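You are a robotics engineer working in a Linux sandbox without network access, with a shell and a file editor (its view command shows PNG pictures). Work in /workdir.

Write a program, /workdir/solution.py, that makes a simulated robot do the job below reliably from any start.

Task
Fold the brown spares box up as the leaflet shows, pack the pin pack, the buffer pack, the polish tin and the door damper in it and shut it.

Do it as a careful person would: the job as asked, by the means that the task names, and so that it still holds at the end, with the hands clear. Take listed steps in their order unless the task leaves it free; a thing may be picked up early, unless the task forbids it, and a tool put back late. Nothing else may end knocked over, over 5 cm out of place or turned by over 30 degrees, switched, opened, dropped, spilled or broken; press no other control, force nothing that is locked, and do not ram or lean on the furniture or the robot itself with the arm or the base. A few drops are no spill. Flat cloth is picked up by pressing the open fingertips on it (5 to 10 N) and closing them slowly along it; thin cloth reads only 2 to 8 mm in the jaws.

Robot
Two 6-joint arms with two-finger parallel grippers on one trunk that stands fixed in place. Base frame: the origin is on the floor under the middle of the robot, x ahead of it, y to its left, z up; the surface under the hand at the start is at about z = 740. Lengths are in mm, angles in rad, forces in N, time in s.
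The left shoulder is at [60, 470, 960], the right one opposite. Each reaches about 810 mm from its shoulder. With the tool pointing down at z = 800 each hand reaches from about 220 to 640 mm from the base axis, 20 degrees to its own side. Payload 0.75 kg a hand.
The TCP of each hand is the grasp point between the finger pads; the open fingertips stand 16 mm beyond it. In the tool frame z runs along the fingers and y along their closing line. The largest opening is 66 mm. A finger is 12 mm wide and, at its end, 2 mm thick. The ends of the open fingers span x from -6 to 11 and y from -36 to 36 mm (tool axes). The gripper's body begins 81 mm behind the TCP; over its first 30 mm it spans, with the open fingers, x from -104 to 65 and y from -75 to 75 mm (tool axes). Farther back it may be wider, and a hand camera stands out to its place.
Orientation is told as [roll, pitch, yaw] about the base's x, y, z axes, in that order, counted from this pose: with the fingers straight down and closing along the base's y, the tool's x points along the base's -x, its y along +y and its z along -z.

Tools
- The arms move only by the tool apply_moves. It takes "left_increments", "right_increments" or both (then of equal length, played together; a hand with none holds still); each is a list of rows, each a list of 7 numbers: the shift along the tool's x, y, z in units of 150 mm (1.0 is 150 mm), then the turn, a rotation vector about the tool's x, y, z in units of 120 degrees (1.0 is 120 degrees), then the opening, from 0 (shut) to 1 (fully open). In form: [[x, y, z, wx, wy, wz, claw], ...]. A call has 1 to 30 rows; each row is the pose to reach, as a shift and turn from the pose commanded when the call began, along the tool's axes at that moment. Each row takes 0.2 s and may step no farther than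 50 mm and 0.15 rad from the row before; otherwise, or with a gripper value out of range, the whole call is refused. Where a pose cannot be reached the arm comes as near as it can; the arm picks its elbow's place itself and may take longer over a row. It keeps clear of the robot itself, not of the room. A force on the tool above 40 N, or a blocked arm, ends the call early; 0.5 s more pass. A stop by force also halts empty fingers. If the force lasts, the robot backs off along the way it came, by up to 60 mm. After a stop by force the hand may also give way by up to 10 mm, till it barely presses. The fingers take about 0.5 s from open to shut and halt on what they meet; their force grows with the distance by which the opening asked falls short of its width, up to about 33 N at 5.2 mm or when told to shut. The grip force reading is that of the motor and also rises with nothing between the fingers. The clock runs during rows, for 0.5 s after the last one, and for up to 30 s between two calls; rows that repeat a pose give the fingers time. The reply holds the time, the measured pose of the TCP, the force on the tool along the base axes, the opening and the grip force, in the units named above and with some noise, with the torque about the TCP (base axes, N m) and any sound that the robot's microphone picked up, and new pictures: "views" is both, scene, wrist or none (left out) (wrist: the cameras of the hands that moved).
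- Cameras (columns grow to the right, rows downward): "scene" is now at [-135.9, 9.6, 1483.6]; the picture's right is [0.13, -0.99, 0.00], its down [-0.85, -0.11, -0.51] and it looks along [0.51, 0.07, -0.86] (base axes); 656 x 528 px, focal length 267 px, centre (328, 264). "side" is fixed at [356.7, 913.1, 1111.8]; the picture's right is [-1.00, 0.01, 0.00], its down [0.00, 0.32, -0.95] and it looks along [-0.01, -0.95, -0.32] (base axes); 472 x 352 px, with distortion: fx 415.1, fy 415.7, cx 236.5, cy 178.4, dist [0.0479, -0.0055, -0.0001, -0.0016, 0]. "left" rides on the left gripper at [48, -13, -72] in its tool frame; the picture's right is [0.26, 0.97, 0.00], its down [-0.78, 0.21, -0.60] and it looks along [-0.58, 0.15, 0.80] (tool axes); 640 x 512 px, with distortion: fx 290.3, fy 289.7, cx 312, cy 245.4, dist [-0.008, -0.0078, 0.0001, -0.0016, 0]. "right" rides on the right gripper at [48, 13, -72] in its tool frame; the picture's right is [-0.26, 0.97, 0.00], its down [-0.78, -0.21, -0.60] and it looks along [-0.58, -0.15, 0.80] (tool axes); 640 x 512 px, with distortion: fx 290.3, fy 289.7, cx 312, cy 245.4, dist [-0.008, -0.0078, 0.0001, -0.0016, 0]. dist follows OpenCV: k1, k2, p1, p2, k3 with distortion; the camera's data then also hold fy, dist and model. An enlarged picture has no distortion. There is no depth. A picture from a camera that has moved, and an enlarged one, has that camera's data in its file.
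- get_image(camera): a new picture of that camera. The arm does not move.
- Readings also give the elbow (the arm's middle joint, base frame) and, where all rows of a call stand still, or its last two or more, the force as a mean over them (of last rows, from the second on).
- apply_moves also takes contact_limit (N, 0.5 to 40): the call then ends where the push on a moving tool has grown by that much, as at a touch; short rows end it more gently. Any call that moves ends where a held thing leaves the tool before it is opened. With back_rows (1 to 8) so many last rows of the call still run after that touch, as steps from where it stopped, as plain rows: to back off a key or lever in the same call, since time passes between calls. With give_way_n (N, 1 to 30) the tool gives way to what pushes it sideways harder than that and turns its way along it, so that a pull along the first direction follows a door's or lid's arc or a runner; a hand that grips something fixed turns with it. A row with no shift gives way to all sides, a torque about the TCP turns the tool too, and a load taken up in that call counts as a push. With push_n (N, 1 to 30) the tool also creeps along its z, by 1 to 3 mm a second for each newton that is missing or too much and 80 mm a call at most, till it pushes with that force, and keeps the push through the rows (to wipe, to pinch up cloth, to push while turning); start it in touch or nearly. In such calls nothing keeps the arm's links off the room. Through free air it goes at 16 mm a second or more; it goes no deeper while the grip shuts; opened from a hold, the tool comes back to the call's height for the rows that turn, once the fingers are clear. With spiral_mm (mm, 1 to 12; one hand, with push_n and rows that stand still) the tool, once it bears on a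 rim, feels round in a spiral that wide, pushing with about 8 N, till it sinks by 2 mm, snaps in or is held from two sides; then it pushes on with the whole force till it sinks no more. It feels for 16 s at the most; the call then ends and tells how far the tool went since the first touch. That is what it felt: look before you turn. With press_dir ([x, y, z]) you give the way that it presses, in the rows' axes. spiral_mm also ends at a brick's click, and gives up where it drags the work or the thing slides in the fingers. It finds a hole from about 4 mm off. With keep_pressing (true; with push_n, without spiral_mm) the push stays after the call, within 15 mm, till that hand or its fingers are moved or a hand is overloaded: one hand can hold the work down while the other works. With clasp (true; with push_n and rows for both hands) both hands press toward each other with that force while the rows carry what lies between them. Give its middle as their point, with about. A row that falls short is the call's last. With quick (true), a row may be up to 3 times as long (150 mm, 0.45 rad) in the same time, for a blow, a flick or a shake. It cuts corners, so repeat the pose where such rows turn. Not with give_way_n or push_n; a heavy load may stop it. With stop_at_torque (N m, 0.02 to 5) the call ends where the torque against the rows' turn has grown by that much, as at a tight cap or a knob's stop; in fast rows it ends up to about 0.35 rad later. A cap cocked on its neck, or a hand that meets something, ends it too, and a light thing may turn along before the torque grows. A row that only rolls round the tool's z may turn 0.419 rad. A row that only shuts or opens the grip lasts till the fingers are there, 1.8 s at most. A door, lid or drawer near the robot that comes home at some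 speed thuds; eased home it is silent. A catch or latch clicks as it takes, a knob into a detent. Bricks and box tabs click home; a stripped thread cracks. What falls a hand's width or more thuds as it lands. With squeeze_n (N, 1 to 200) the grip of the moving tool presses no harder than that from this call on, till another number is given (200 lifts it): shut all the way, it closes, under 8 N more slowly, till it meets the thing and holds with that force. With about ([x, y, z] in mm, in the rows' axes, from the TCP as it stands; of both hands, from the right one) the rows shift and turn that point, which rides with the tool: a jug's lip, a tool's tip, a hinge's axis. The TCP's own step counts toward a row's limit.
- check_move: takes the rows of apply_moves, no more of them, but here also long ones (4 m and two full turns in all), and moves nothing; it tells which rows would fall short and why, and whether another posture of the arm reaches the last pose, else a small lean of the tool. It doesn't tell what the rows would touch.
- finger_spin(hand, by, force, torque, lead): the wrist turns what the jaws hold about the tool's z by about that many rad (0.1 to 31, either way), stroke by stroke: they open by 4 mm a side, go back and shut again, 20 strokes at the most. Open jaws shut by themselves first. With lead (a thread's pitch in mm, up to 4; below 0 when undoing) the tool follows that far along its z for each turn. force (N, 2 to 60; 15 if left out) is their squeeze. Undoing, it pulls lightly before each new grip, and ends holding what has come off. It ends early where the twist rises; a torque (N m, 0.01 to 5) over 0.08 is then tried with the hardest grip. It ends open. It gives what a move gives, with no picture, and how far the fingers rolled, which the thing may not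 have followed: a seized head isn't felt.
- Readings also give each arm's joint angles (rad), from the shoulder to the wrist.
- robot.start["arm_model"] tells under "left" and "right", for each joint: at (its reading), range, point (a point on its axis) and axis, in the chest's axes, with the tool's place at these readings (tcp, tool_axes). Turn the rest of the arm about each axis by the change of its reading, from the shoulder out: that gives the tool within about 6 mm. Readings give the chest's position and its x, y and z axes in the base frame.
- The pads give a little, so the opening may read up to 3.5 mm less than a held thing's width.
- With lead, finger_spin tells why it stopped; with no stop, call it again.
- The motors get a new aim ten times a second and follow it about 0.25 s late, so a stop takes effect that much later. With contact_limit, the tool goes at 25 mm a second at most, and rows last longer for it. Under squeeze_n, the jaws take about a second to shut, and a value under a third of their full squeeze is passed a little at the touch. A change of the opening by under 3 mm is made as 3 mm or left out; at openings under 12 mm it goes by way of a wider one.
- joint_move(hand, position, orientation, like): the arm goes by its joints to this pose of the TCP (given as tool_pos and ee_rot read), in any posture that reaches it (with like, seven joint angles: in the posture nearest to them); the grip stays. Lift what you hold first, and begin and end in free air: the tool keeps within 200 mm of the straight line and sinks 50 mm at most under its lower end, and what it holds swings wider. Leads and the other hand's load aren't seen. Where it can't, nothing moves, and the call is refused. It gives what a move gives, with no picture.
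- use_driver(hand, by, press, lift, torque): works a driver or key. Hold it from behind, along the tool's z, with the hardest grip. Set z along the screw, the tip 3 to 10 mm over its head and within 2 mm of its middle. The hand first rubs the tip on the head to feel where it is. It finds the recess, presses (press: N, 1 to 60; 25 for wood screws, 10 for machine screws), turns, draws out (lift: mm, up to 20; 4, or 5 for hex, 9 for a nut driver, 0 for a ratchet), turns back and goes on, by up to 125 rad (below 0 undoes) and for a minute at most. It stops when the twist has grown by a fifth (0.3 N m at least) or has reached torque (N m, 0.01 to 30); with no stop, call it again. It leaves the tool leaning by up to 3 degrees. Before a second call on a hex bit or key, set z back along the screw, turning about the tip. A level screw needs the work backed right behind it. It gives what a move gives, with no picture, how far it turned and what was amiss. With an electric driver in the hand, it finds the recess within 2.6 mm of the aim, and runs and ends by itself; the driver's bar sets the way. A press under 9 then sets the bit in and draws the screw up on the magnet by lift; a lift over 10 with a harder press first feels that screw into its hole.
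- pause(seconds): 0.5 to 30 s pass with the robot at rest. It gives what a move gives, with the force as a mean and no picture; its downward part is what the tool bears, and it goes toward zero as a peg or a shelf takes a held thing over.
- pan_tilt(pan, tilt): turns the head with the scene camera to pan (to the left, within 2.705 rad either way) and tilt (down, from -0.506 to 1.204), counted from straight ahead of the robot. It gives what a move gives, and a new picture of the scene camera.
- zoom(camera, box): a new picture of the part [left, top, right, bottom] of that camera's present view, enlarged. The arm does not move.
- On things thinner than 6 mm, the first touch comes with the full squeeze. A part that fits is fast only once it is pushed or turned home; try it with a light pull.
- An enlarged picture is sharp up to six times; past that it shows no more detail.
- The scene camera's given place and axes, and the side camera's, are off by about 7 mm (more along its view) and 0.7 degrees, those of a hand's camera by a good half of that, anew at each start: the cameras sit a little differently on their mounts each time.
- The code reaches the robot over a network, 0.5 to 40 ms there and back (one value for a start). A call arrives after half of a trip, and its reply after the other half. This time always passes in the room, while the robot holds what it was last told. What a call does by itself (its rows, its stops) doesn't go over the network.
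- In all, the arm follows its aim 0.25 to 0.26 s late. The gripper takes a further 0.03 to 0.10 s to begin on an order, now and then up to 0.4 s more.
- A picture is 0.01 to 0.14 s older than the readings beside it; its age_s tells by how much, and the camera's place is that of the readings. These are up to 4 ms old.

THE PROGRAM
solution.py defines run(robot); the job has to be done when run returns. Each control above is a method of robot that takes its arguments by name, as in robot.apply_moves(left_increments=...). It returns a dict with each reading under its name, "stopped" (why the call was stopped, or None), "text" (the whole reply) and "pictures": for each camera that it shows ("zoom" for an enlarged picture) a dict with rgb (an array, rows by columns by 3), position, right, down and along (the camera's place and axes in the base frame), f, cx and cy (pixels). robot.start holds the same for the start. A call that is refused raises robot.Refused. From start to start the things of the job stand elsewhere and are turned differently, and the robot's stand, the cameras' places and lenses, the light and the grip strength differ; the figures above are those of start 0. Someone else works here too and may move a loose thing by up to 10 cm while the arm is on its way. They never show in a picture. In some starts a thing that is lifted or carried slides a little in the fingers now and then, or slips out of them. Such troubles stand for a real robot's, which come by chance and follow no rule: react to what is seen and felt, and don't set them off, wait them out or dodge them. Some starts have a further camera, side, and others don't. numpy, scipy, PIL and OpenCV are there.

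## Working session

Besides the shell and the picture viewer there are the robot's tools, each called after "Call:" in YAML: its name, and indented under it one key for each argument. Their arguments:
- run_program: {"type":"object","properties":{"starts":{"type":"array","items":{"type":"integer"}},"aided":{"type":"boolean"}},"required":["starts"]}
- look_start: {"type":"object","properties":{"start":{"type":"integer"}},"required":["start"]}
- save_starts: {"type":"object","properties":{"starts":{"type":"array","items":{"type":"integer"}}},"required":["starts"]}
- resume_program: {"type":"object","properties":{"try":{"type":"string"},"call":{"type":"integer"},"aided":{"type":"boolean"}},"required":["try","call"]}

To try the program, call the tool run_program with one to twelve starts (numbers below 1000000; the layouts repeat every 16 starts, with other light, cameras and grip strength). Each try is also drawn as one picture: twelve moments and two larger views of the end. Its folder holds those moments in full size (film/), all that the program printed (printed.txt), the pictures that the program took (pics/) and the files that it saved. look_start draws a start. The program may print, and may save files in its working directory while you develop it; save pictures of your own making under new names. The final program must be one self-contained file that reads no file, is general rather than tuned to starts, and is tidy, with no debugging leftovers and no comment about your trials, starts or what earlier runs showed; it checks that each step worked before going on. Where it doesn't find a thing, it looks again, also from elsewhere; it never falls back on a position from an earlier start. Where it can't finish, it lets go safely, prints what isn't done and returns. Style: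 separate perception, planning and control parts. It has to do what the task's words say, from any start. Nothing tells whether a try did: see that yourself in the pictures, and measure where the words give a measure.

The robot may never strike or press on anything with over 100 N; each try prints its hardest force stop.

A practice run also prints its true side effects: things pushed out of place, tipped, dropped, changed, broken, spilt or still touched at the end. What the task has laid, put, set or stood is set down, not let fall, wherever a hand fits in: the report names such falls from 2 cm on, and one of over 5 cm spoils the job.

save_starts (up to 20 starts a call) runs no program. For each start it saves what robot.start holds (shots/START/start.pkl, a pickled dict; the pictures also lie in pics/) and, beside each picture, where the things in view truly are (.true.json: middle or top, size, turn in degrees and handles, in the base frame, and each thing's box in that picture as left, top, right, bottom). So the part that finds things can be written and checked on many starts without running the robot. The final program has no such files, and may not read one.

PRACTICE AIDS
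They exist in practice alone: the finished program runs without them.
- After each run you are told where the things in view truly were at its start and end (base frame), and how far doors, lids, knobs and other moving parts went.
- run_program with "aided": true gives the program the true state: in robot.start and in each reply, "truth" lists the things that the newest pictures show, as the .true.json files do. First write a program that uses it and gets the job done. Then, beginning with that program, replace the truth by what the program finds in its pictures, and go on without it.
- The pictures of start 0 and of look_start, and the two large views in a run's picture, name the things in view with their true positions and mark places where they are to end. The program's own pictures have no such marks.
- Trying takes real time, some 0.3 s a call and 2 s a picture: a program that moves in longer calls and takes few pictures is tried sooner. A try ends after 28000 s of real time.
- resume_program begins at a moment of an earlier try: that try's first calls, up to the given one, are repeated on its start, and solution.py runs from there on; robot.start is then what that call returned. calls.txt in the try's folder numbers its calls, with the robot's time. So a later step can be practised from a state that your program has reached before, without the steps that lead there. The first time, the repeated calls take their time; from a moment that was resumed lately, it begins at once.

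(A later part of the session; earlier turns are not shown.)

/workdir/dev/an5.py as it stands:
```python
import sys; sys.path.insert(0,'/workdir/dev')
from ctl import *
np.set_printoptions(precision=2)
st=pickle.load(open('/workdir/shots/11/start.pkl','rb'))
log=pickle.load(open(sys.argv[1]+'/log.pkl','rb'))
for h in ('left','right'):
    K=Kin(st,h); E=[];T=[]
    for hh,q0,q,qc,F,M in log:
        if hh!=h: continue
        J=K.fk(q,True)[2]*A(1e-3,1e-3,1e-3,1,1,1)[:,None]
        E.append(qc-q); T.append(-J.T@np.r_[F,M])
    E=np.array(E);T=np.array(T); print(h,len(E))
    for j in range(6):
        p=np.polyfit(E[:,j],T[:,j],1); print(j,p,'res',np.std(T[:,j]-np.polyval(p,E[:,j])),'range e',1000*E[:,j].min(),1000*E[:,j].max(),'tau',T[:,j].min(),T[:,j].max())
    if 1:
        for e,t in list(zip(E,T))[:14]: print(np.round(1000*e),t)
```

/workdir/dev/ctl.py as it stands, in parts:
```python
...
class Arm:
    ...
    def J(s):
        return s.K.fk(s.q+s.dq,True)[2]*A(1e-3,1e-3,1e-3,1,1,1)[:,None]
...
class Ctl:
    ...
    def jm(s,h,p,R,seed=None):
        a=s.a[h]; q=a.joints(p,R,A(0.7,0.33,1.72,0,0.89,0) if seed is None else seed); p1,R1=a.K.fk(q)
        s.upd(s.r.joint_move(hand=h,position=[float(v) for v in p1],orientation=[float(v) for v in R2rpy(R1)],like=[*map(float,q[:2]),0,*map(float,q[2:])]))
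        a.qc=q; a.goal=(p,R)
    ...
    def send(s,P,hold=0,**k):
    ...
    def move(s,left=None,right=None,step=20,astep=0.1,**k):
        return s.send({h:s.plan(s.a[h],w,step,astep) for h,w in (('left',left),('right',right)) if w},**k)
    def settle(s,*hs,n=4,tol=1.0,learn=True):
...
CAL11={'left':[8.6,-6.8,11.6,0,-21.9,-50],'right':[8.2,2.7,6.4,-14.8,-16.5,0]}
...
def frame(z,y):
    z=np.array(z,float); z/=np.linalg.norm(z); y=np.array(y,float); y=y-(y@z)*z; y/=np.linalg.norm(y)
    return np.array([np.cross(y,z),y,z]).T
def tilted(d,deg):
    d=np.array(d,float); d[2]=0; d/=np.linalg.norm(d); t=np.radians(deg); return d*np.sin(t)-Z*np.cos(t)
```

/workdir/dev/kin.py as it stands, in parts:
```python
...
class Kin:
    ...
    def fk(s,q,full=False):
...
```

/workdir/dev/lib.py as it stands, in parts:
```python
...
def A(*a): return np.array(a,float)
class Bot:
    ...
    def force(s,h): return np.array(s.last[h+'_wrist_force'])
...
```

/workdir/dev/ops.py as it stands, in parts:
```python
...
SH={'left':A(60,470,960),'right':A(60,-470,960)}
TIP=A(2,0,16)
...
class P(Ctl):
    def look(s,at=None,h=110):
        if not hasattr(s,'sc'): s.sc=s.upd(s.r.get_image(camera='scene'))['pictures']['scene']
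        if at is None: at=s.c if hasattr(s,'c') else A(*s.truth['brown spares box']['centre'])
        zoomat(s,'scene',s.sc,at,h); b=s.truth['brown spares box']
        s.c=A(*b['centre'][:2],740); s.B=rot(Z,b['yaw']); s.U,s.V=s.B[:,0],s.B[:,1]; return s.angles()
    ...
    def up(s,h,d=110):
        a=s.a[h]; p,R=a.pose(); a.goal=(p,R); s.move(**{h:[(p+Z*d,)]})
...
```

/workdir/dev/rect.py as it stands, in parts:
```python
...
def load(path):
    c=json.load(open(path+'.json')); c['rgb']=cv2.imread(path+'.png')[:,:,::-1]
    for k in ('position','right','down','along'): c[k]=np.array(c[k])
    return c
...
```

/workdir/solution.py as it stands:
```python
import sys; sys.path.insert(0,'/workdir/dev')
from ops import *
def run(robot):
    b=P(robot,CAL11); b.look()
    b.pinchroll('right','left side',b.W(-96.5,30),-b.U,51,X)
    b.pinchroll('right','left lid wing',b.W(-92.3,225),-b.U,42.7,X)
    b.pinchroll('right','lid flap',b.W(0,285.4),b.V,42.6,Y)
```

```bash
cd /workdir; python3 dev/an5.py runs/016_start11 | grep -v '^\[' ; grep -n "" runs/019_start11/calls.txt | tail -8; cat runs/019_start11/solution.py
```

```text
left 12
0 [134.51  -0.01] res 0.300087844522394 range e -5.103290764048252 4.446267682010285 tau -0.9637855456007698 1.074031700606234
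1 [163.46   6.22] res 2.9461794480879098 range e -59.87063981819895 69.75314204926141 tau -1.6567859707925208 19.960086322758546
2 [335.92   2.7 ] res 1.3942171534534336 range e -14.15212391919962 25.69439308048571 tau -1.3308267018075237 12.43207053459558
3 [7.95 0.3 ] res 0.3053460595495993 range e -12.144487391673287 10.07059646955727 tau -0.06361513532339871 0.743993161405689
4 [127.94   0.27] res 0.3720936003432388 range e -11.477078317890467 24.651645955863334 tau -0.8647374436587959 4.216578274172166
5 [-0.26 -0.01] res 0.029974731109419745 range e -10.647691433333772 15.209904943263574 tau -0.047573358161333984 0.027786530752011776
right 34
0 [123.54   0.24] res 0.34960617147734185 range e -5.99911880096371 24.96340917703288 tau -0.4859906264873347 3.4211413966226845
1 [23.68  1.96] res 1.855755026616967 range e -52.779386587339275 4.264087314479248 tau -0.815175980133306 6.624038082486819
2 [189.9    1.57] res 1.4657522754174237 range e -22.743471690039208 15.06374306637892 tau -1.9650256802830148 7.488513611897386
3 [60.83 -0.01] res 0.1869219088311682 range e -1.5306565260995582 19.871590967237353 tau -0.1366539761939225 1.1686506167037964
4 [90.99  0.71] res 1.2111903356137779 range e -18.779007972668403 20.630589571150935 tau -1.2820006601859169 3.7324303716091567
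5 [4.35 0.01] res 0.024332228662639586 range e -9.704750519917926 8.806875820142057 tau -0.04813804302699455 0.09332086765979905
26:26 26.2 s apply_moves
27:27 26.2 s get_image
28:28 27.2 s apply_moves
29:29 27.2 s get_image
30:30 28.1 s apply_moves
31:31 28.1 s get_image
32:32 29.2 s joint_move
33:33 29.2 s get_image
import sys; sys.path.insert(0,'/workdir/dev')
from ctl import *
def run(robot):
    b=Ctl(robot,CAL11); a=b.R
    tip=A(2,0,16)
    b.jm('left',A(350,400,950),R0)
    for yd in (X,-X):
      for lean in (6,-10):
        R=frame(tilted(X,lean),yd); b.jm('right',A(330,-60,860),R)
        rows=[[*map(float,R.T@(A(x,-60,756)-A(330,-60,860))/150),0,0,0,1] for x in (330,300,280,270,260,250,240,230,220)]
        print(yd,lean,robot.check_move(right_increments=rows)['text'][:400])
    R=frame(-Z,X); p=A(359,-20,743)-R@tip
    b.jm('right',p+Z*100,R); b.move(right=[(p+Z*12,None,0)]); b.settle('right'); b.move(right=[(p+Z*1,)],step=4)
    def sh(t):
        r=b.upd(robot.get_image(camera='scene')); print(t,a.pt(tip),a.F,np.round(1000*(a.qc-a.q)),b.truth['brown spares box']['centre'],b.truth['brown spares box']['yaw'])
    sh('down')
    d=R.T@A(-14,-70,0)/150
    rows=[[0,0,0,0,0,0,0]]*5+[[*map(float,d*i/10),0,0,0,0] for i in range(1,11)]+[[*map(float,d),0,0,0,0]]*3
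    r=b.upd(robot.apply_moves(right_increments=rows,push_n=10)); print(r['text'][:300],'...',r['text'][-200:]); sh('drag')
    b.upd(robot.pause(seconds=2)); sh('pause')
    b.upd(robot.apply_moves(right_increments=[[0,0,0,0,0,0,0]]*3)); sh('zero')
    for k in range(4):
        b.upd(robot.apply_moves(right_increments=[[0,0,-10/150,0,0,0,0]]*2)); sh('up10')
    b.jm('right',A(350,-150,900),R); sh('end')
```

```bash
cd /workdir; cat > solution.py <<'E'
import sys; sys.path.insert(0,'/workdir/dev')
from ops import *
def run(robot):
    b=P(robot,CAL11); a=b.R; b.go('left',A(350,400,950),R0)
    out=[]
    KK=A(130,190,250,60,110,30)
    for pt,t in ((A(420,-450,740),0),(A(530,-130,740),12)):
        d=pt-SH['right']; R=frame(tilted(d,t),np.cross(Z,d)); p=pt-R@TIP
        b.go('right',p+Z*100,R); b.move(right=[(p+Z*12,None,0)]); b.settle('right'); b.move(right=[(p+Z*1,)],step=4)
        q0=a.qc.copy(); J=a.J(); r=A(d[0],d[1],0)/np.hypot(*d[:2]); tt=np.cross(Z,r)
        def go(F):
            b.send({'right':[(q0+J.T@np.r_[F,np.cross(R@TIP/1000,F)]/KK,0)]},hold=2); out.append((F,a.qc.copy(),a.q.copy(),a.F,a.M)); print(F@np.c_[r,tt,Z],'->',-a.F@np.c_[r,tt,Z],(a.pt(TIP)-pt)@np.c_[r,tt,Z])
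        for f in (5,10,15,20,25): go(-Z*f)
        for dd in (r,tt):
            for f in (5,10,15,10,5,0,-5,-10,-15,-10,-5,0): go(-Z*25+dd*f)
        for f in (20,15,10,5,0,-5,-10): go(-Z*f)
        b.up('right')
    pickle.dump(out,open('log.pkl','wb'))
E
```

```text
(no output)
```

Call:
resume_program:
  try: "019_start11"
  call: 33
  aided: true

```text
start 11: the program ran to its end; ended at 129 s after 89 calls; force stops 2, the hardest at 42 N; side effects: none; picture: runs/022_start11/film.png
truly, at the start (base frame, mm): brown spares box middle [359.0, 10.0, 741.0], turned 178.0 degrees; pin pack middle [294.0, 256.0, 750.0], turned 78.0 degrees; brown spares box inside top [359.0, 9.0, 743.0], turned 178.0 degrees; buffer pack middle [474.0, 258.0, 749.0], turned 151.0 degrees; polish tin middle [575.0, 207.0, 749.0], turned -77.0 degrees; door damper middle [378.0, 284.0, 748.0], turned -62.0 degrees; brown spares box back wall middle [356.0, -97.0, 741.0], turned to -0.0 degrees (shut 90.0, open 0.0); brown spares box right side middle [237.0, 14.0, 741.0], turned to 0.0 degrees (shut 90.0, open 0.0); brown spares box front wall middle [362.0, 118.0, 741.0], turned to -0.0 degrees (shut 90.0, open 0.0); brown spares box left side middle [481.0, 7.0, 741.0], turned to 0.0 degrees (shut 90.0, open 0.0); brown spares box right back ear middle [234.0, -93.0, 741.0], turned to 0.0 degrees (shut 90.0, open 0.0); brown spares box wall top middle [363.0, 146.0, 741.0], turned to -0.0 degrees (shut 90.0, open 0.0); brown spares box left back ear middle [478.0, -100.0, 741.0], turned to 0.0 degrees (shut 90.0, open 0.0); brown spares box right front ear middle [240.0, 121.0, 741.0], turned to -0.0 degrees (shut 90.0, open 0.0); brown spares box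 left front ear middle [484.0, 114.0, 741.0], turned to -0.0 degrees (shut 90.0, open 0.0); brown spares box inner wall middle [363.0, 175.0, 741.0], turned to -0.0 degrees (shut 90.0, open 0.0)
truly, at the end (base frame, mm): brown spares box middle [340.0, -59.0, 741.0], turned 179.0 degrees; pin pack middle [294.0, 256.0, 750.0], turned 78.0 degrees; brown spares box inside top [340.0, -61.0, 743.0], turned 179.0 degrees; buffer pack middle [474.0, 258.0, 749.0], turned 151.0 degrees; polish tin middle [575.0, 207.0, 749.0], turned -77.0 degrees; door damper middle [378.0, 284.0, 748.0], turned -62.0 degrees; brown spares box left back ear middle [460.0, -168.0, 742.0], turned to 0.0 degrees (shut 90.0, open 0.0); brown spares box left side middle [462.0, -61.0, 742.0], turned to 0.0 degrees (shut 90.0, open 0.0); leaflet middle [720.0, -60.0, 873.0], turned -83.0 degrees; brown spares box left lid wing middle [448.0, -273.0, 742.0], turned to 0.0 degrees (shut 90.0, open 0.0); brown spares box left front ear middle [464.0, 47.0, 742.0], turned to 0.0 degrees (shut 90.0, open 0.0); brown spares box back wall middle [338.0, -166.0, 742.0], turned to 0.0 degrees (shut 90.0, open 0.0); brown spares box lid middle [337.0, -268.0, 742.0], turned to -0.0 degrees (shut 90.0, open 0.0); brown spares box front wall middle [342.0, 48.0, 742.0], turned to 0.0 degrees (shut 90.0, open 0.0); brown spares box wall top middle [342.0, 77.0, 742.0], turned to -0.0 degrees (shut 90.0, open 0.0); brown spares box inner wall middle [342.0, 106.0, 742.0], turned to -0.0 degrees (shut 90.0, open 0.0)
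truly, parts that move: brown spares box back wall turns from 90 (shut) to 0 (open) degrees: -0 at the start, -0 to -0 on the way, 0 at the end; brown spares box right side turns from 90 (shut) to 0 (open) degrees: 0 at the start, 0 to 0 on the way, 0 at the end; brown spares box front wall turns from 90 (shut) to 0 (open) degrees: -0 at the start, -0 to -0 on the way, 0 at the end; brown spares box left side turns from 90 (shut) to 0 (open) degrees: 0 at the start, 0 to 0 on the way, 0 at the end; brown spares box right back ear turns from 90 (shut) to 0 (open) degrees: 0 at the start, 0 to 0 on the way, 0 at the end; brown spares box wall top turns from 90 (shut) to 0 (open) degrees: -0 at the start, -0 to -0 on the way, -0 at the end; brown spares box left back ear turns from 90 (shut) to 0 (open) degrees: 0 at the start, 0 to 0 on the way, 0 at the end; brown spares box right front ear turns from 90 (shut) to 0 (open) degrees: -0 at the start, -0 to -0 on the way, -0 at the end
0.2 -0.5 -2.4]
[  0.   0. -15.] -> [  2.4   1.4 -11.7] [-0.2 -0.5 -2.4]
[  0.   0. -10.] -> [ 0.4  2.  -6.5] [-0.2 -0.6 -2.4]
[ 0.  0. -5.] -> [-0.2  0.5  0.2] [-0.2  0.9 -2.4]
[0. 0. 0.] -> [-0.2 -0.1  1.1] [ 2.1  2.3 -1.7]
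[0. 0. 5.] -> [0.6 0.4 2.3] [ 3.5  3.4 -0.9]
[ 0.  0. 10.] -> [-1.7  0.2  2.7] [7.1 2.  3.1]
[ 0.  0. -5.] -> [  5.6   0.  -10.8] [-2.1 -0.2 -1.1]
[  0.   0. -10.] -> [  4.5  -0.6 -16.7] [-2.1  0.3 -1.1]
[  0.   0. -15.] -> [ -2.5  -1.4 -23. ] [-2.1  0.3 -1.1]
[  0.   0. -20.] -> [  1.9  -2.1 -26.7] [-2.4  0.3 -1.6]
[  0.   0. -25.] -> [ -4.1  -0.1 -36.3] [-2.   0.1 -1.6]
[  5.  -0. -25.] -> [  4.5  -0.4 -34.2] [-2.   0.1 -1.6]
[ 10.  -0. -25.] -> [ 10.8  -1.1 -37. ] [-1.7  0.3 -1.5]
[ 15.  -0. -25.] -> [ 18.2  -1.2 -35.7] [-1.7  0.3 -1.5]
STOPPED stopped in row 2 (right hand): the force on the tool passed its limit at 40 N (the readings are from after the stop); the commanded pose is now the measured one
[ 10.  -0. -25.] -> [-0.8  0.1 -5.4] [-2.2  0.1 -1. ]
[  5.  -0. -25.] -> [  4.4  -1.8 -24.8] [-1.7  0.1 -1.5]
[  0.   0. -25.] -> [  1.4  -0.6 -25.7] [-2.  -0.5 -1.6]
[ -5.   0. -25.] -> [-11.1  -0.5 -30. ] [-2.   0.6 -1.6]
[-10.   0. -25.] -> [-11.7  -0.3 -22.7] [-2.4  0.3 -1.6]
[-15.   0. -25.] -> [-23.7  -1.  -29.9] [-2.4  0.3 -1.6]
[-10.   0. -25.] -> [-11.5  -0.6 -24.3] [-2.4  0.3 -1.6]
[ -5.   0. -25.] -> [ -5.7   0.2 -27.4] [-2.   0.3 -1.6]
[  0.   0. -25.] -> [ -1.1  -0.3 -32.2] [-1.8  0.3 -1.7]
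[  0.   5. -25.] -> [ -3.5   5.9 -33.1] [-2.   0.1 -1. ]
[  0.  10. -25.] -> [ -2.2  10.8 -32.1] [-2.   0.1 -1. ]
[  0.  15. -25.] -> [ -3.8  17.7 -34.2] [-2.3  1.  -1.7]
[  0.  10. -25.] -> [  1.8  12.2 -29.9] [-2.3 -0.2 -1.7]
[  0.   5. -25.] -> [ -1.4   4.6 -29.5] [-2.3  0.1 -1.7]
[  0.   0. -25.] -> [  2.9  -1.  -27. ] [-1.6  0.3 -1. ]
[ -0.  -5. -25.] -> [  1.4  -6.9 -27.1] [-2.   0.3 -1.2]
[ -0. -10. -25.] -> [ -1.6 -12.1 -29.6] [-2.   0.3 -1.2]
[ -0. -15. -25.] -> [  5.4 -17.9 -26.5] [-1.6 -0.5 -0.9]
[ -0. -10. -25.] -> [ -3.5 -13.7 -29.9] [-2.  -0.5 -1.2]
[ -0.  -5. -25.] -> [  0.9  -6.7 -29.5] [-2.  -0.5 -1.2]
[  0.   0. -25.] -> [  0.5  -0.5 -26.8] [-2.  -0.5 -1. ]
[  0.   0. -20.] -> [  6.7  -0.1 -20.9] [-2.1 -0.5 -1.5]
[  0.   0. -15.] -> [ -0.7   0.2 -19.6] [-1.9  0.3 -1.4]
[  0.   0. -10.] -> [  0.3  -1.6 -14.8] [-1.4  0.3 -0.5]
[ 0.  0. -5.] -> [ 7.4 -0.9 -7.1] [-1.4  0.3 -0.5]
[0. 0. 0.] -> [ 3.6 -0.1 -0.8] [-0.6  0.2 -0.1]
[0. 0. 5.] -> [ 2.3 -0.9  1.9] [3.2 0.2 2.8]
[ 0.  0. 10.] -> [-0.3 -0.5  2.9] [ 5.1 -1.   4.1]
```

```bash
cd /workdir; cat > dev/an7.py <<'E'
import sys; sys.path.insert(0,'/workdir/dev')
from ctl import *
np.set_printoptions(precision=2)
st=pickle.load(open('/workdir/shots/11/start.pkl','rb')); K=Kin(st,'right')
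out=pickle.load(open('runs/022_start11/log.pkl','rb'))
n=len(out)//2
for part in (out[1:n-4],out[n+1:-4]):
    part=[o for o in part if -o[3][2]<-8]
    E=np.array([o[1]-o[2] for o in part]); T=np.array([-K.fk(o[2],True)[2].T@np.r_[o[3]/1000,o[4]] for o in part])
    W=np.array([K.fk(o[2],True)[2].T@np.r_[o[0]/1000,np.cross(K.fk(o[2])[1]@A(2,0,16)/1000,o[0])] for o in part])
    for j in range(6):
        pe=np.polyfit(W[:,j],E[:,j],1); pt=np.polyfit(W[:,j],T[:,j],1)
        print(j,'kp %.0f'%(pt[0]/pe[0]),'e0 %.1f'%(1000*(pe[1]-pt[1]*pe[0]/pt[0])),'res tau %.2f'%np.std(T[:,j]-np.polyval(pt,W[:,j])),'res e %.1f'%(1000*np.std(E[:,j]-np.polyval(pe,W[:,j]))),'range',W[:,j].min().round(1),W[:,j].max().round(1))
    print(np.round(1000*np.diff(np.unique([o[2][2] for o in part])),1))
E
python3 dev/an7.py; head -36 runs/022_start11/printed.txt
```

```text
0 kp 161 e0 0.6 res tau 0.41 res e 1.5 range -5.4 5.4
1 kp 198 e0 -8.7 res tau 1.52 res e 0.5 range 3.6 11.2
2 kp 342 e0 -1.0 res tau 1.10 res e 1.0 range -2.6 8.9
3 kp 73 e0 -1.5 res tau 0.15 res e 2.5 range -2.0 1.9
4 kp 165 e0 -1.0 res tau 0.28 res e 1.5 range -3.3 2.0
5 kp 14 e0 1.0 res tau 0.04 res e 4.1 range -0.0 0.0
[2. 2. 1.]
0 kp 159 e0 -0.0 res tau 0.36 res e 0.7 range -8.7 8.7
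1 kp 164 e0 -30.6 res tau 2.16 res e 1.4 range 5.8 17.7
2 kp 293 e0 -9.2 res tau 1.59 res e 3.0 range 2.3 12.9
3 kp 69 e0 0.0 res tau 0.13 res e 0.9 range -2.6 2.4
4 kp 145 e0 1.1 res tau 0.53 res e 3.6 range -2.2 4.2
5 kp 17 e0 2.3 res tau 0.05 res e 3.7 range -0.0 0.0
[1. 2. 2. 2. 1. 2. 2.]
[ 0.  0. -5.] -> [-0.2  0.2 -2.2] [ 1.2  0.5 -0.2]
[  0.   0. -10.] -> [ 0.8  1.3 -8.9] [-0.2  0.2 -2.4]
[  0.   0. -15.] -> [  2.1   0.2 -15. ] [-0.2  0.2 -2.4]
[  0.   0. -20.] -> [ -0.9   0.7 -23.6] [ 0.1  0.5 -2.8]
[  0.   0. -25.] -> [  1.3   0.2 -26.7] [ 0.1  0.1 -2.8]
[  5.   0. -25.] -> [  6.5   0.4 -27.4] [ 0.1  0.1 -2.8]
[ 10.   0. -25.] -> [ 11.3   0.5 -28.1] [ 1.   0.1 -2.4]
[ 15.  -0. -25.] -> [ 20.7  -0.6 -25. ] [ 0.5  0.  -2.4]
[ 10.   0. -25.] -> [ 12.    0.3 -30.4] [ 0.5 -0.2 -2.4]
[  5.   0. -25.] -> [  7.5   0.9 -28.9] [ 0.5  0.  -2.4]
[  0.   0. -25.] -> [  0.4   1.5 -30.4] [ 1.  -0.  -2.1]
[ -5.  -0. -25.] -> [ -7.2  -0.  -29.1] [ 0.1  0.5 -2.4]
[-10.  -0. -25.] -> [-19.2  -0.6 -29.4] [ 0.1  0.2 -2.4]
STOPPED stopped in row 3 (right hand): the force on the tool passed its limit at 42 N (the readings are from after the stop); the commanded pose is now the measured one
[-15.   0. -25.] -> [ 0.8 -0.4  0.2] [-0.6 -0.9 -2.4]
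[-10.  -0. -25.] -> [-14.    0.9 -19.7] [-0.6 -1.  -2.4]
[ -5.  -0. -25.] -> [ -9.1   2.2 -21.6] [-0.2 -1.  -2.4]
[  0.   0. -25.] -> [  2.2   1.9 -17.5] [-0.2 -1.  -2.4]
[  0.   5. -25.] -> [  1.7   9.5 -19.8] [-0.6 -0.5 -2.4]
[  0.  10. -25.] -> [  2.8  14.4 -20.9] [-0.6 -0.5 -2.4]
[  0.  15. -25.] -> [  2.6  21.6 -23.7] [-0.6 -0.8 -2.4]
[  0.  10. -25.] -> [  1.4  11.7 -20.7] [-0.6  1.3 -2.4]
[  0.   5. -25.] -> [  0.8   7.5 -18.3] [-0.6  0.7 -2.4]
[  0.   0. -25.] -> [ -2.3   2.  -20.4] [-0.8  0.7 -2.8]
[ -0.  -5. -25.] -> [ -1.4  -5.  -21.2] [-0.4 -0.2 -2.8]
[ -0. -10. -25.] -> [ -1.4 -10.4 -19.9] [-0.2 -0.3 -2.4]
[ -0. -15. -25.] -> [ -0.  -14.5 -23.1] [-0.2 -1.  -2.6]
[ -0. -10. -25.] -> [ -0.4  -9.9 -18.7] [ 0.3 -0.6 -2.4]
[ -0.  -5. -25.] -> [ -0.5  -4.9 -19.7] [-0.2 -1.2 -2.4]
[  0.   0. -25.] -> [ -0.4   0.9 -19.4] [-0.2 -0.5 -2.4]
[  0.   0. -20.] -> [  0.7   1.3 -15.5] [-0.2 -0.5 -2.4]
[  0.   0. -15.] -> [  2.4   1.4 -11.7] [-0.2 -0.5 -2.4]
[  0.   0. -10.] -> [ 0.4  2.  -6.5] [-0.2 -0.6 -2.4]
[ 0.  0. -5.] -> [-0.2  0.5  0.2] [-0.2  0.9 -2.4]
[0. 0. 0.] -> [-0.2 -0.1  1.1] [ 2.1  2.3 -1.7]
[0. 0. 5.] -> [0.6 0.4 2.3] [ 3.5  3.4 -0.9]
```

```bash
cd /workdir
cat > dev/core.py <<'E'
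from collections import namedtuple

import numpy as np
from scipy.spatial.transform import Rotation

X, Y, Z = np.eye(3)
TABLE = 740.0
OPEN = 66.0
TIP = np.array([2.0, 0.0, 16.0])
SHOULDER = {"left": np.array([60.0, 470.0, 960.0]), "right": np.array([60.0, -470.0, 960.0])}
JOINTS = [0, 1, 3, 4, 5, 6]
STIFFNESS = np.array([160.0, 185.0, 310.0, 70.0, 150.0, 15.0])
DOWN = np.diag([-1.0, 1.0, -1.0])


def vec(*values):
    return np.array(values, float)


def unit(v):
    return np.asarray(v, float) / np.linalg.norm(v)


def level(v):
    return unit(vec(v[0], v[1], 0))


def cross(a, b):
    return np.array([a[1] * b[2] - a[2] * b[1], a[2] * b[0] - a[0] * b[2], a[0] * b[1] - a[1] * b[0]])


def spin(axis, angle):
    x, y, z = axis
    c, s = np.cos(angle), np.sin(angle)
    k = 1 - c
    return np.array([[c + x * x * k, x * y * k - z * s, x * z * k + y * s],
                     [y * x * k + z * s, c + y * y * k, y * z * k - x * s],
                     [z * x * k - y * s, z * y * k + x * s, c + z * z * k]])


def turn(axis, degrees):
    return spin(unit(axis), np.radians(degrees))


def to_vector(R):
    return Rotation.from_matrix(R).as_rotvec()


def to_matrix(w):
    return Rotation.from_rotvec(w).as_matrix()


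def frame(z, y):
    z = unit(z)
    y = unit(y - (y @ z) * z)
    return np.array([cross(y, z), y, z]).T


def tan(degrees):
    return np.tan(np.radians(degrees))


class Chain:
    """Kinematics of one arm, up to the point between the fingertips."""

    def __init__(self, model):
        chest = vec(0, 0, 960)
        self.home = np.array(model["at"])[JOINTS]
        self.limits = np.array(model["range"])[JOINTS]
        self.points = np.array(model["point"])[JOINTS] + chest
        self.axes = np.array([unit(a) for a in np.array(model["axis"])[JOINTS]])
        self.tool = Rotation.from_matrix(np.array(model["tool_axes"]).T).as_matrix()
        self.tip = np.array(model["tcp"]) + chest + self.tool @ TIP

    def links(self, q):
        R, t = np.eye(3), np.zeros(3)
        points, axes = [], []
        for point, axis, angle in zip(self.points, self.axes, q - self.home):
            points.append(R @ point + t)
            axes.append(R @ axis)
            Q = spin(axis, angle)
            t = t + R @ (point - Q @ point)
            R = R @ Q
        return R @ self.tip + t, R @ self.tool, np.array(points), np.array(axes)

    def pose(self, q):
        return self.links(q)[:2]

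    def jacobian(self, q):
        p, R, points, axes = self.links(q)
        return p, R, np.vstack([np.cross(axes, p - points).T, axes.T])

    def solve(self, p, R, seed):
        q = np.array(seed, float)
        weight = vec(1, 1, 1, 200, 200, 200)
        for _ in range(60):
            at, Q, J = self.jacobian(q)
            error = np.r_[p - at, to_vector(R @ Q.T)] * weight
            if np.abs(error).max() < 0.02:
                break
            J = J * weight[:, None]
            step = np.linalg.solve(J.T @ J + 4 * np.eye(6), J.T @ error)
            q += step * min(1, 0.4 / np.abs(step).max())
        return q, np.abs(error).max()

    def slack(self, q):
        """By how much the command must lead each joint to move it down and up its scale."""
        p, R, P, axes = self.links(q)
        masses = [((P[1] + P[2]) / 2, 0.8), ((P[2] + P[3]) / 2, 0.4), ((P[3] + P[4]) / 2, 0.25),
                  (P[5], 0.1), (p + R @ vec(-17, 0, -126), 0.6)]
        load = [sum(axes[j] @ cross(c - P[j], -Z) * m * 0.00981 for c, m in masses[j - 1:]) for j in (1, 2)]
        low = vec(-3, -9 - 5.7 * load[0], -3 - 3.3 * load[1], -2, -6, -5)
        return low / 1000, vec(3, -3, 0, 4, 5, 4) / 1000


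Aim = namedtuple("Aim", "p R w F", defaults=(None, None, None, None))


class Arm:
    """One arm: its readings, its calibration and what it was last told."""

    def __init__(self, start, name):
        self.name = name
        self.shoulder = SHOULDER[name]
        self.chain = Chain(start["arm_model"][name])
        self.offset = np.zeros(6)
        self.read(start)
        self.sent = self.q.copy()
        self.lead = np.zeros(6)
        self.claw = min(OPEN, self.width)
        self.rebase()

    def read(self, reply):
        self.q = np.array(reply[self.name + "_joint angles"])[JOINTS]
        self.force = np.array(reply[self.name + "_wrist_force"])
        self.width = reply[self.name + "_width"]
        self.grip = reply[self.name + "_grip_force"]

    def pose(self):
        return self.chain.pose(self.q + self.offset)

    def finger(self, side):
        p, R = self.pose()
        return p + R[:, 1] * side * self.width / 2

    def rebase(self):
        self.aim = Aim(*self.pose(), self.claw, np.zeros(3))

    def joints(self, p, R, seed):
        q, miss = self.chain.solve(p, R, seed + self.offset)
        if miss > 1: print('IK fails', self.name, p, miss)
        return q - self.offset

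    def posture(self, p, R):
        best = None
        for roll in (0, 2, -2):
            q, miss = self.chain.solve(p, R, vec(0.7, 0.33, 1.72, 0, 0.89, roll))
            q[5] = (q[5] + np.pi) % (2 * np.pi) - np.pi
            cost = miss + abs(q[3]) + 10 * (q[2] < 0)
            if best is None or cost < best[0]:
                best = cost, q - self.offset
        return best[1]

    def strain(self, q, F):
        return self.chain.jacobian(q + self.offset)[2][:3].T @ F / 1000 / STIFFNESS

    def plan(self, aims, step, swing):
        """Joint commands and openings that lead through the aims in spite of friction."""
        last, rows = self.aim, []
        q = self.joints(last.p, last.R, self.q)
        reached = self.q.copy()
        base = reached + self.lead if last.F.any() else self.sent.copy()
        if last.F.any():
            reached, base = q.copy(), self.sent - self.strain(q, last.F)
        for aim in aims:
            aim = Aim(*[old if new is None else new for old, new in zip(last, aim)])
            w = to_vector(last.R.T @ aim.R)
            n = int(np.ceil(max(np.linalg.norm(aim.p - last.p) / step, np.linalg.norm(w) / swing,
                                np.linalg.norm(aim.F - last.F) / 5, 0.01)))
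            for f in np.arange(1, n + 1) / n:
                q = self.joints(last.p + f * (aim.p - last.p), last.R @ to_matrix(f * w), q)
                change = q - reached
                moves = np.abs(change) > vec(1, 1, 1.5, 3, 3, 4) / 1000
                low, high = self.chain.slack(q)
                new = np.where(moves, q + np.where(change > 0, high, low), base)
                strain = self.strain(q, last.F + f * (aim.F - last.F))
                if moves[1] and abs(new[1] - base[1] - change[1]) > 0.015:
                    base[1] = new[1] - change[1]
                    rows.append((base + strain, rows[-1][1] if rows else last.w))
                base, reached = new, np.where(moves, q, reached)
                rows.append((base + strain, last.w + f * (aim.w - last.w)))
            last = aim
        self.aim = last
        return rows


class Hands:
    """Moves both arms."""

    def __init__(self, robot):
        self.robot = robot
        self.left, self.right = (Arm(robot.start, name) for name in ("left", "right"))
        self.last = robot.start

    def take(self, reply):
        self.last = reply
        for arm in (self.left, self.right):
            if arm.name + "_joint angles" in reply:
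                arm.read(reply)
        return reply

    def swing(self, arm, p, R):
        q = arm.posture(p, R)
        tip, Q = arm.chain.pose(q)
        self.take(self.robot.joint_move(hand=arm.name, position=(tip - Q @ TIP).tolist(),
                                        orientation=Rotation.from_matrix(Q @ DOWN).as_euler("xyz").tolist(),
                                        like=np.insert(q, 2, 0).tolist()))
        arm.sent = q
        arm.aim = Aim(p, R, arm.claw, np.zeros(3))

    def play(self, scripts, rest=0, **options):
        """Sends joint commands as rows; tells whether they ran through."""
        for arm, rows in scripts.items():
            fine, (q0, w0) = [], (arm.sent, arm.claw)
            for q, w in rows:
                (p0, R0), (p1, R1) = arm.chain.pose(q0), arm.chain.pose(q)
                n = int(np.ceil(max(np.linalg.norm(p1 - p0) / 43, np.linalg.norm(to_vector(R0.T @ R1)) / 0.14, 0.01)))
                fine += [(q0 + (q - q0) * i / n, w0 + (w - w0) * i / n) for i in range(1, n + 1)]
                q0, w0 = q, w
            scripts[arm] = fine
        count = max(map(len, scripts.values())) + rest
        for first in range(0, count, 30):
            call = {}
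            for arm, rows in scripts.items():
                p0, R0 = arm.chain.pose(arm.sent)
                call[arm.name + "_increments"] = table = []
                for i in range(first, min(first + 30, count)):
                    arm.sent, arm.claw = rows[min(i, len(rows) - 1)]
                    p, R = arm.chain.pose(arm.sent)
                    table.append([*(R0.T @ (p - R @ TIP - p0 + R0 @ TIP) / 150).tolist(),
                                  *(to_vector(R0.T @ R) / np.radians(120)).tolist(),
                                  float(np.clip(arm.claw / OPEN, 0, 1))])
            reply = self.take(self.robot.apply_moves(**call, **options))
            if reply["stopped"]:
                print('STOPPED', reply["stopped"])
                for arm in (self.left, self.right):
                    arm.sent = arm.q.copy()
                    arm.rebase()
                return False
        return True

    def move(self, paths, step=20, swing=0.1, **options):
        return self.play({arm: arm.plan(aims, step, swing) for arm, aims in paths.items()}, **options)

    def settle(self, *arms, tries=4, within=1.0):
        for _ in range(tries):
            scripts = {}
            for arm in arms:
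                if np.linalg.norm(arm.pose()[0] - arm.aim.p) < within:
                    continue
                error = arm.joints(arm.aim.p, arm.aim.R, arm.q) - arm.q
                low, high = arm.chain.slack(arm.q)
                lead = arm.sent - arm.q
                lead = np.where(error > 0, np.maximum(high, lead), np.minimum(low, lead))
                moves = np.abs(error) > vec(1, 1, 1.5, 3, 3, 6) / 1000
                scripts[arm] = [(np.where(moves, arm.q + lead + error, arm.sent), arm.claw)]
            if not scripts:
                break
            self.play(scripts)
E
cat > dev/aid.py <<'E'
from core import *
import pickle
np.set_printoptions(precision=1,suppress=True,linewidth=200)
CAL11={'left':[8.6,-6.8,11.6,0,-21.9,-50],'right':[8.2,2.7,6.4,-14.8,-16.5,0]}
def proj(p,Xw):
    d=np.array(Xw)-p['position']; z=d@p['along']
    return p['cx']+p['f']*(d@p['right'])/z, p['cy']+p.get('fy',p['f'])*(d@p['down'])/z
class B(Hands):
    def __init__(s,robot,cal=CAL11):
        super().__init__(robot); s.truth={}; s.take(robot.start); s.L,s.R=s.left,s.right
        for a in (s.L,s.R): a.offset=np.array(cal[a.name])/1000; a.rebase()
    def take(s,r):
        for t in r.get('truth') or []: s.truth[t['name'].replace('brown spares box ','')]=t
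        return super().take(r)
    def look(s,at=None,h=110):
        if not hasattr(s,'sc'): s.sc=s.take(s.robot.get_image(camera='scene'))['pictures']['scene']
        if at is None: at=s.c if hasattr(s,'c') else vec(*s.truth['brown spares box']['centre'])
        u,v=proj(s.sc,at); H,W=s.sc['rgb'].shape[:2]; w=h*W/H; u=np.clip(u,w,W-w); v=np.clip(v,h,H-h)
        r=s.take(s.robot.zoom(camera='scene',box=[int(u-w),int(v-h),int(u+w),int(v+h)])); b=s.truth['brown spares box']
        s.c=vec(*b['centre'][:2],740); s.yaw=b['yaw']; s.cz=b['centre'][2]; s.B=turn(Z,b['yaw']); s.U,s.V=s.B[:,0],s.B[:,1]
        return {t['name'].replace('brown spares box ',''):t['now'] for t in r.get('truth') or [] if 'now' in t}
    def W(s,u,v,z=0): return s.c+s.B@vec(u,v,z)
    def loc(s,p): return s.B.T@(p-s.c)
def reach(a,p,R): return np.linalg.norm(p-R@TIP-R@Z*200-a.shoulder)
def dirv(n,th): t=np.radians(th); return n*np.cos(t)+Z*np.sin(t)
O=np.zeros(3)
def holdpose(a,pt,tmin=25,d=None):
    d=level(pt-a.shoulder if d is None else d)
    for t in range(tmin,48):
        R=frame(d*tan(t)-Z,cross(Z,d))
        if reach(a,pt,R)<580: break
    return R
def hold(b,a,pt,F=20,**k):
    R=holdpose(a,pt,**k); b.swing(a,pt+Z*110,R); b.move({a:[Aim(pt+Z*14,w=0)]}); b.settle(a,within=2)
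    b.move({a:[Aim(pt),Aim(F=-Z*F)]},step=4)
def up(b,a,d=110):
    b.move({a:[Aim(F=O)]}); a.rebase(); b.move({a:[Aim(a.aim.p+Z*d)]})
E
cat > solution.py <<'E'
import sys; sys.path.insert(0,'/workdir/dev')
from aid import *
def lift(b,a,h,name,Hh,n,L,ysign,S=6,P=11,lean=6):
    t=cross(Z,n); y=n*np.sign(n@ysign); so=np.sign(y@n)
    R=frame(-Z-n*tan(lean),y)
    at=lambda d,z,w=66: Hh+n*d+Z*z-R[:,1]*so*w/2
    def ang(tag):
        g=b.look(Hh,30).get(name); p=a.finger(so)-Hh
        print(tag,g,'dzt',vec(p@n,p[2],p@t),'F',vec(a.force@n,a.force[2],a.force@t),a.width,a.grip,'h',h.force,b.c[:2],b.cz,b.yaw); return g
    b.swing(a,at(L+4,110),R); b.move({a:[Aim(at(L+4,12),w=66)]}); b.settle(a)
    b.move({a:[Aim(at(L+4,-1.5)),Aim(F=-Z*7)]},step=4); ang('down')
    F0=h.aim.F
    b.move({a:[Aim(w=0),Aim(F=-Z*6-n*P)],h:[Aim(),Aim(F=F0+n*P*.7)]},squeeze_n=S,rest=4); ang('in')
    for z,fz in ((-1.5,0),(3,2),(8,1),(14,0),(20,0),(26,0)):
        b.move({a:[Aim(at(L+4,z),F=Z*fz-n*P)]},step=2); ang(z)
    b.move({a:[Aim(w=66,F=O)],h:[Aim(F=F0)]},squeeze_n=200); ang('rel')
    up(b,a); ang('up')
def run(robot):
    b=B(robot); b.look()
    b.swing(b.R,vec(400,-300,900),frame(-Z,X))
    hold(b,b.L,b.W(40,-15,1.3))
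    lift(b,b.R,b.L,'left side',b.W(-96.5,15),-b.U,51,X)
    up(b,b.L)
E
```

```text
(no output)
```

Call:
resume_program:
  try: "019_start11"
  call: 33
  aided: true

```text
start 11: the program ran to its end; ended at 59 s after 34 calls; force stops 1, the hardest at 43 N; side effects: none; picture: runs/023_start11/film.png
truly, at the start (base frame, mm): brown spares box middle [359.0, 10.0, 741.0], turned 178.0 degrees; pin pack middle [294.0, 256.0, 750.0], turned 78.0 degrees; brown spares box inside top [359.0, 9.0, 743.0], turned 178.0 degrees; buffer pack middle [474.0, 258.0, 749.0], turned 151.0 degrees; polish tin middle [575.0, 207.0, 749.0], turned -77.0 degrees; door damper middle [378.0, 284.0, 748.0], turned -62.0 degrees; brown spares box back wall middle [356.0, -97.0, 741.0], turned to -0.0 degrees (shut 90.0, open 0.0); brown spares box right side middle [237.0, 14.0, 741.0], turned to 0.0 degrees (shut 90.0, open 0.0); brown spares box front wall middle [362.0, 118.0, 741.0], turned to -0.0 degrees (shut 90.0, open 0.0); brown spares box left side middle [481.0, 7.0, 741.0], turned to 0.0 degrees (shut 90.0, open 0.0); brown spares box right back ear middle [234.0, -93.0, 741.0], turned to 0.0 degrees (shut 90.0, open 0.0); brown spares box wall top middle [363.0, 146.0, 741.0], turned to -0.0 degrees (shut 90.0, open 0.0); brown spares box left back ear middle [478.0, -100.0, 741.0], turned to 0.0 degrees (shut 90.0, open 0.0); brown spares box right front ear middle [240.0, 121.0, 741.0], turned to -0.0 degrees (shut 90.0, open 0.0); brown spares box left front ear middle [484.0, 114.0, 741.0], turned to -0.0 degrees (shut 90.0, open 0.0); brown spares box inner wall middle [363.0, 175.0, 741.0], turned to -0.0 degrees (shut 90.0,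 open 0.0)
truly, at the end (base frame, mm): brown spares box middle [335.0, -62.0, 742.0], turned 180.0 degrees; pin pack middle [294.0, 256.0, 750.0], turned 78.0 degrees; brown spares box inside top [335.0, -64.0, 743.0], turned 180.0 degrees; buffer pack middle [474.0, 258.0, 749.0], turned 151.0 degrees; polish tin middle [575.0, 207.0, 749.0], turned -77.0 degrees; door damper middle [378.0, 284.0, 748.0], turned -62.0 degrees; brown spares box right side middle [213.0, -61.0, 742.0], turned to 0.0 degrees (shut 90.0, open 0.0); brown spares box front wall middle [336.0, 45.0, 742.0], turned to 0.0 degrees (shut 90.0, open 0.0); brown spares box left side middle [457.0, -63.0, 742.0], turned to 0.0 degrees (shut 90.0, open 0.0); brown spares box wall top middle [336.0, 74.0, 742.0], turned to -0.0 degrees (shut 90.0, open 0.0); brown spares box right front ear middle [214.0, 46.0, 742.0], turned to 0.0 degrees (shut 90.0, open 0.0); brown spares box back wall middle [334.0, -169.0, 742.0], turned to 0.0 degrees (shut 90.0, open 0.0); brown spares box left back ear middle [456.0, -170.0, 742.0], turned to 0.0 degrees (shut 90.0, open 0.0); brown spares box inner wall middle [336.0, 102.0, 742.0], turned to -0.0 degrees (shut 90.0, open 0.0); brown spares box right back ear middle [212.0, -168.0, 742.0], turned to 0.0 degrees (shut 90.0, open 0.0); brown spares box left front ear middle [458.0, 45.0, 742.0], turned to 0.0 degrees (shut 90.0, open 0.0)
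truly, parts that move: brown spares box back wall turns from 90 (shut) to 0 (open) degrees: -0 at the start, -0 to -0 on the way, 0 at the end; brown spares box right side turns from 90 (shut) to 0 (open) degrees: 0 at the start, 0 to 0 on the way, 0 at the end; brown spares box front wall turns from 90 (shut) to 0 (open) degrees: -0 at the start, -0 to -0 on the way, 0 at the end; brown spares box left side turns from 90 (shut) to 0 (open) degrees: 0 at the start, 0 to 0 on the way, 0 at the end; brown spares box right back ear turns from 90 (shut) to 0 (open) degrees: 0 at the start, 0 to 0 on the way, 0 at the end; brown spares box wall top turns from 90 (shut) to 0 (open) degrees: -0 at the start, -0 to -0 on the way, -0 at the end; brown spares box left back ear turns from 90 (shut) to 0 (open) degrees: 0 at the start, 0 to 0 on the way, 0 at the end; brown spares box right front ear turns from 90 (shut) to 0 (open) degrees: -0 at the start, -0 to -0 on the way, 0 at the end
down 0.0 dzt [55.2 -3.  -0.9] F [-4.9 12.9 -4.5] 65.1 0.1 h [-2.4  6.1 34.2] [341. -61.] 741.0 179.0
STOPPED stopped in row 1 (left hand): the force on the tool passed its limit at 43 N (the readings are from after the stop); the commanded pose is now the measured one
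in 0.0 dzt [52.  -2.7 -1.7] F [-1.2  0.4 -0.9] 52.1 0.1 h [-0.2 -0.2 -0.1] [341. -62.] 742.0 179.0
-1.5 0.0 dzt [24.1 11.7 15.3] F [ 2.7 -1.1  3.5] 31.2 0.1 h [-0.8  0.7  0.4] [335. -62.] 742.0 180.0
3 0.0 dzt [12.7 16.4 14.2] F [ 1.5 -2.8  0.5] 13.2 0.1 h [-0.3 -0.7 -0.4] [335. -62.] 742.0 180.0
8 0.0 dzt [ 5.2 17.8 13.7] F [ 1.4 -2.7  0.9] 0.0 14.6 h [ 0.2 -0.5 -0.3] [335. -62.] 742.0 180.0
14 0.0 dzt [ 3.9 22.  11.9] F [ 0.  -3.5 -1.2] 0.0 14.8 h [ 0.1  0.7 -0.2] [335. -62.] 742.0 180.0
20 0.0 dzt [ 5.7 31.4 14.5] F [ 1.5 -3.3  0.7] 0.0 14.2 h [-0.2  0.  -0.3] [335. -62.] 742.0 180.0
26 0.0 dzt [ 6.1 36.5 14.9] F [ 0.4 -2.5  0.7] 0.0 14.7 h [ 1.   1.1 -0.1] [335. -62.] 742.0 180.0
rel 0.0 dzt [55.6 42.   6.7] F [ 1.4 -2.3  1.3] 66.0 0.1 h [ 4.  -4.9 19.2] [335. -62.] 741.0 180.0
up 0.0 dzt [ 59.4 154.7   5.5] F [-4.8 -1.8 -3.5] 66.0 0.1 h [ 2.4 -1.2 24.2] [335. -62.] 741.0 180.0
```

```bash
cd /workdir; python3 - <<'E'
s=open('dev/core.py').read()
s=s.replace('''        reached = self.q.copy()
        base = reached + self.lead if last.F.any() else self.sent.copy()
        if last.F.any():
            reached, base = q.copy(), self.sent - self.strain(q, last.F)
''','''        reached = q.copy() if last.F.any() else self.q.copy()
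        base = self.sent - self.strain(q, last.F)
''').replace("        self.lead = np.zeros(6)\n","")
s=s.replace('''                for arm in (self.left, self.right):
                    arm.sent = arm.q.copy()
                    arm.rebase()
                return False
        return True
''','''                for arm in (self.left, self.right):
                    arm.sent = arm.q.copy()
                    arm.rebase()
                raise Blocked(reply["stopped"])
''').replace('''Aim = namedtuple''','''class Blocked(Exception):
    """A move was stopped by force."""


Aim = namedtuple''')
s+='''
    def bear(self, arm, F, tries=4, within=3.0):
        """Makes a fingertip that rests on something push with the force F."""
        for _ in range(tries):
            error = F + arm.force
            if abs(error[2]) < within and np.linalg.norm(error[:2]) < 2 * within:
                break
            error = error * vec(0.6, 0.6, 0.9)
            error *= min(1, 12 / np.linalg.norm(error))
            self.play({arm: [(arm.sent + arm.strain(arm.q, error), arm.claw)]}, rest=2)
        arm.aim = arm.aim._replace(p=arm.pose()[0], F=F)
'''
open('dev/core.py','w').write(s)
s=open('dev/aid.py').read()
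s=s.replace("b.move({a:[Aim(pt),Aim(F=-Z*F)]},step=4)","b.move({a:[Aim(pt),Aim(F=-Z*4)]},step=4,rest=2); b.bear(a,-Z*F)")
open('dev/aid.py','w').write(s)
s=open('solution.py').read()
s=s.replace("Aim(F=-Z*7)]},step=4); ang('down')","Aim(F=-Z*3)]},step=4,rest=2); b.bear(a,-Z*7); ang('down'); p0=a.aim.p")
s=s.replace("for z,fz in ((-1.5,0),(3,2),(8,1),(14,0),(20,0),(26,0)):","for z,fz in ((0,0),(4,2),(9,1),(15,0),(21,0),(27,0)):").replace("Aim(at(L+4,z),F","Aim(p0+Z*z,F")
open('solution.py','w').write(s)
E
```

```text
(no output)
```

Call:
resume_program:
  try: "019_start11"
  call: 33
  aided: true

```text
start 11: the program ran to its end; ended at 67 s after 37 calls; force stops 0; side effects: none; picture: runs/024_start11/film.png
truly, at the start (base frame, mm): brown spares box middle [359.0, 10.0, 741.0], turned 178.0 degrees; pin pack middle [294.0, 256.0, 750.0], turned 78.0 degrees; brown spares box inside top [359.0, 9.0, 743.0], turned 178.0 degrees; buffer pack middle [474.0, 258.0, 749.0], turned 151.0 degrees; polish tin middle [575.0, 207.0, 749.0], turned -77.0 degrees; door damper middle [378.0, 284.0, 748.0], turned -62.0 degrees; brown spares box back wall middle [356.0, -97.0, 741.0], turned to -0.0 degrees (shut 90.0, open 0.0); brown spares box right side middle [237.0, 14.0, 741.0], turned to 0.0 degrees (shut 90.0, open 0.0); brown spares box front wall middle [362.0, 118.0, 741.0], turned to -0.0 degrees (shut 90.0, open 0.0); brown spares box left side middle [481.0, 7.0, 741.0], turned to 0.0 degrees (shut 90.0, open 0.0); brown spares box right back ear middle [234.0, -93.0, 741.0], turned to 0.0 degrees (shut 90.0, open 0.0); brown spares box wall top middle [363.0, 146.0, 741.0], turned to -0.0 degrees (shut 90.0, open 0.0);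 brown spares box left back ear middle [478.0, -100.0, 741.0], turned to 0.0 degrees (shut 90.0, open 0.0); brown spares box right front ear middle [240.0, 121.0, 741.0], turned to -0.0 degrees (shut 90.0, open 0.0); brown spares box left front ear middle [484.0, 114.0, 741.0], turned to -0.0 degrees (shut 90.0, open 0.0); brown spares box inner wall middle [363.0, 175.0, 741.0], turned to -0.0 degrees (shut 90.0, open 0.0)
truly, at the end (base frame, mm): brown spares box middle [339.0, -64.0, 742.0], turned 177.0 degrees; pin pack middle [294.0, 256.0, 750.0], turned 78.0 degrees; brown spares box inside top [339.0, -66.0, 743.0], turned 177.0 degrees; buffer pack middle [474.0, 258.0, 749.0], turned 151.0 degrees; polish tin middle [575.0, 207.0, 749.0], turned -77.0 degrees; door damper middle [378.0, 284.0, 748.0], turned -62.0 degrees; brown spares box left side middle [461.0, -70.0, 745.0], turned to 7.7 degrees (shut 90.0, open 0.0); brown spares box right side middle [217.0, -59.0, 742.0], turned to 0.0 degrees (shut 90.0, open 0.0); brown spares box front wall middle [344.0, 43.0, 742.0], turned to 0.0 degrees (shut 90.0, open 0.0); brown spares box right front ear middle [222.0, 48.0, 742.0], turned to 0.0 degrees (shut 90.0, open 0.0); brown spares box wall top middle [345.0, 72.0, 742.0], turned to -0.0 degrees (shut 90.0, open 0.0); brown spares box left back ear middle [456.0, -176.0, 745.0], turned to 0.0 degrees (shut 90.0, open 0.0); brown spares box back wall middle [334.0, -172.0, 741.0], turned to -0.0 degrees (shut 90.0, open 0.0); brown spares box left front ear middle [466.0, 38.0, 745.0], turned to 0.0 degrees (shut 90.0, open 0.0); brown spares box inner wall middle [346.0, 100.0, 742.0], turned to -0.0 degrees (shut 90.0, open 0.0); brown spares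 box right back ear middle [213.0, -166.0, 742.0], turned to 0.0 degrees (shut 90.0, open 0.0)
truly, parts that move: brown spares box back wall turns from 90 (shut) to 0 (open) degrees: -0 at the start, -0 to -0 on the way, -0 at the end; brown spares box right side turns from 90 (shut) to 0 (open) degrees: 0 at the start, 0 to 0 on the way, 0 at the end; brown spares box front wall turns from 90 (shut) to 0 (open) degrees: -0 at the start, -0 to 0.1 on the way, 0 at the end; brown spares box left side turns from 90 (shut) to 0 (open) degrees: 0 at the start, 0 to 24.3 on the way, 7.7 at the end; brown spares box right back ear turns from 90 (shut) to 0 (open) degrees: 0 at the start, 0 to 0 on the way, 0 at the end; brown spares box wall top turns from 90 (shut) to 0 (open) degrees: -0 at the start, -0 to -0 on the way, -0 at the end; brown spares box left back ear turns from 90 (shut) to 0 (open) degrees: 0 at the start, 0 to 0 on the way, 0 at the end; brown spares box right front ear turns from 90 (shut) to 0 (open) degrees: -0 at the start, -0 to -0 on the way, 0 at the end
down 0.0 dzt [54.8 -2.2 -0.4] F [1.2 8.9 1.8] 65.1 0.1 h [-1.   4.3 21.8] [341. -61.] 741.0 179.0
in 1.3 dzt [48.  -0.9 -8.2] F [14.1  1.  -4.3] 31.7 7.6 h [-11.9   4.4  30.4] [338. -64.] 741.0 177.0
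0 2.9 dzt [48.2  1.1 -8.1] F [ 9.4 -1.1 -8.3] 31.7 7.6 h [-12.    5.4  27.9] [338. -64.] 741.0 177.0
4 9.3 dzt [47.   6.  -7.4] F [13.3 -2.4 -1.4] 31.5 7.0 h [-10.4   5.1  28.7] [338. -64.] 741.0 177.0
9 10.7 dzt [46.5  7.5 -7.8] F [14.6 -3.4 -1.4] 31.5 7.3 h [-11.4   4.7  26.7] [338. -64.] 741.0 177.0
15 19.1 dzt [45.3 14.7 -8.2] F [18.9 -2.6  3.1] 31.2 6.2 h [-11.1   3.8  26.6] [338. -64.] 741.0 177.0
21 24.3 dzt [43.4 19.1 -7.5] F [11.6 -1.7 -2.5] 31.2 5.8 h [-11.2   2.9  25.9] [338. -64.] 741.0 177.0
27 7.7 dzt [16.1 25.7 10.4] F [ 1.  -2.4  2.1] 18.5 0.1 h [-9.7  2.5 23.5] [339. -64.] 741.0 177.0
rel 7.7 dzt [54.7 25.6  0.6] F [ 4.8 -1.6  5.1] 65.8 0.1 h [-2.9  4.1 20.3] [339. -64.] 741.0 177.0
up 7.7 dzt [ 54.4 136.   -1.3] F [ 0.3 -2.8  0.1] 65.8 0.1 h [-3.1  4.6 22.5] [339. -64.] 741.0 177.0
```

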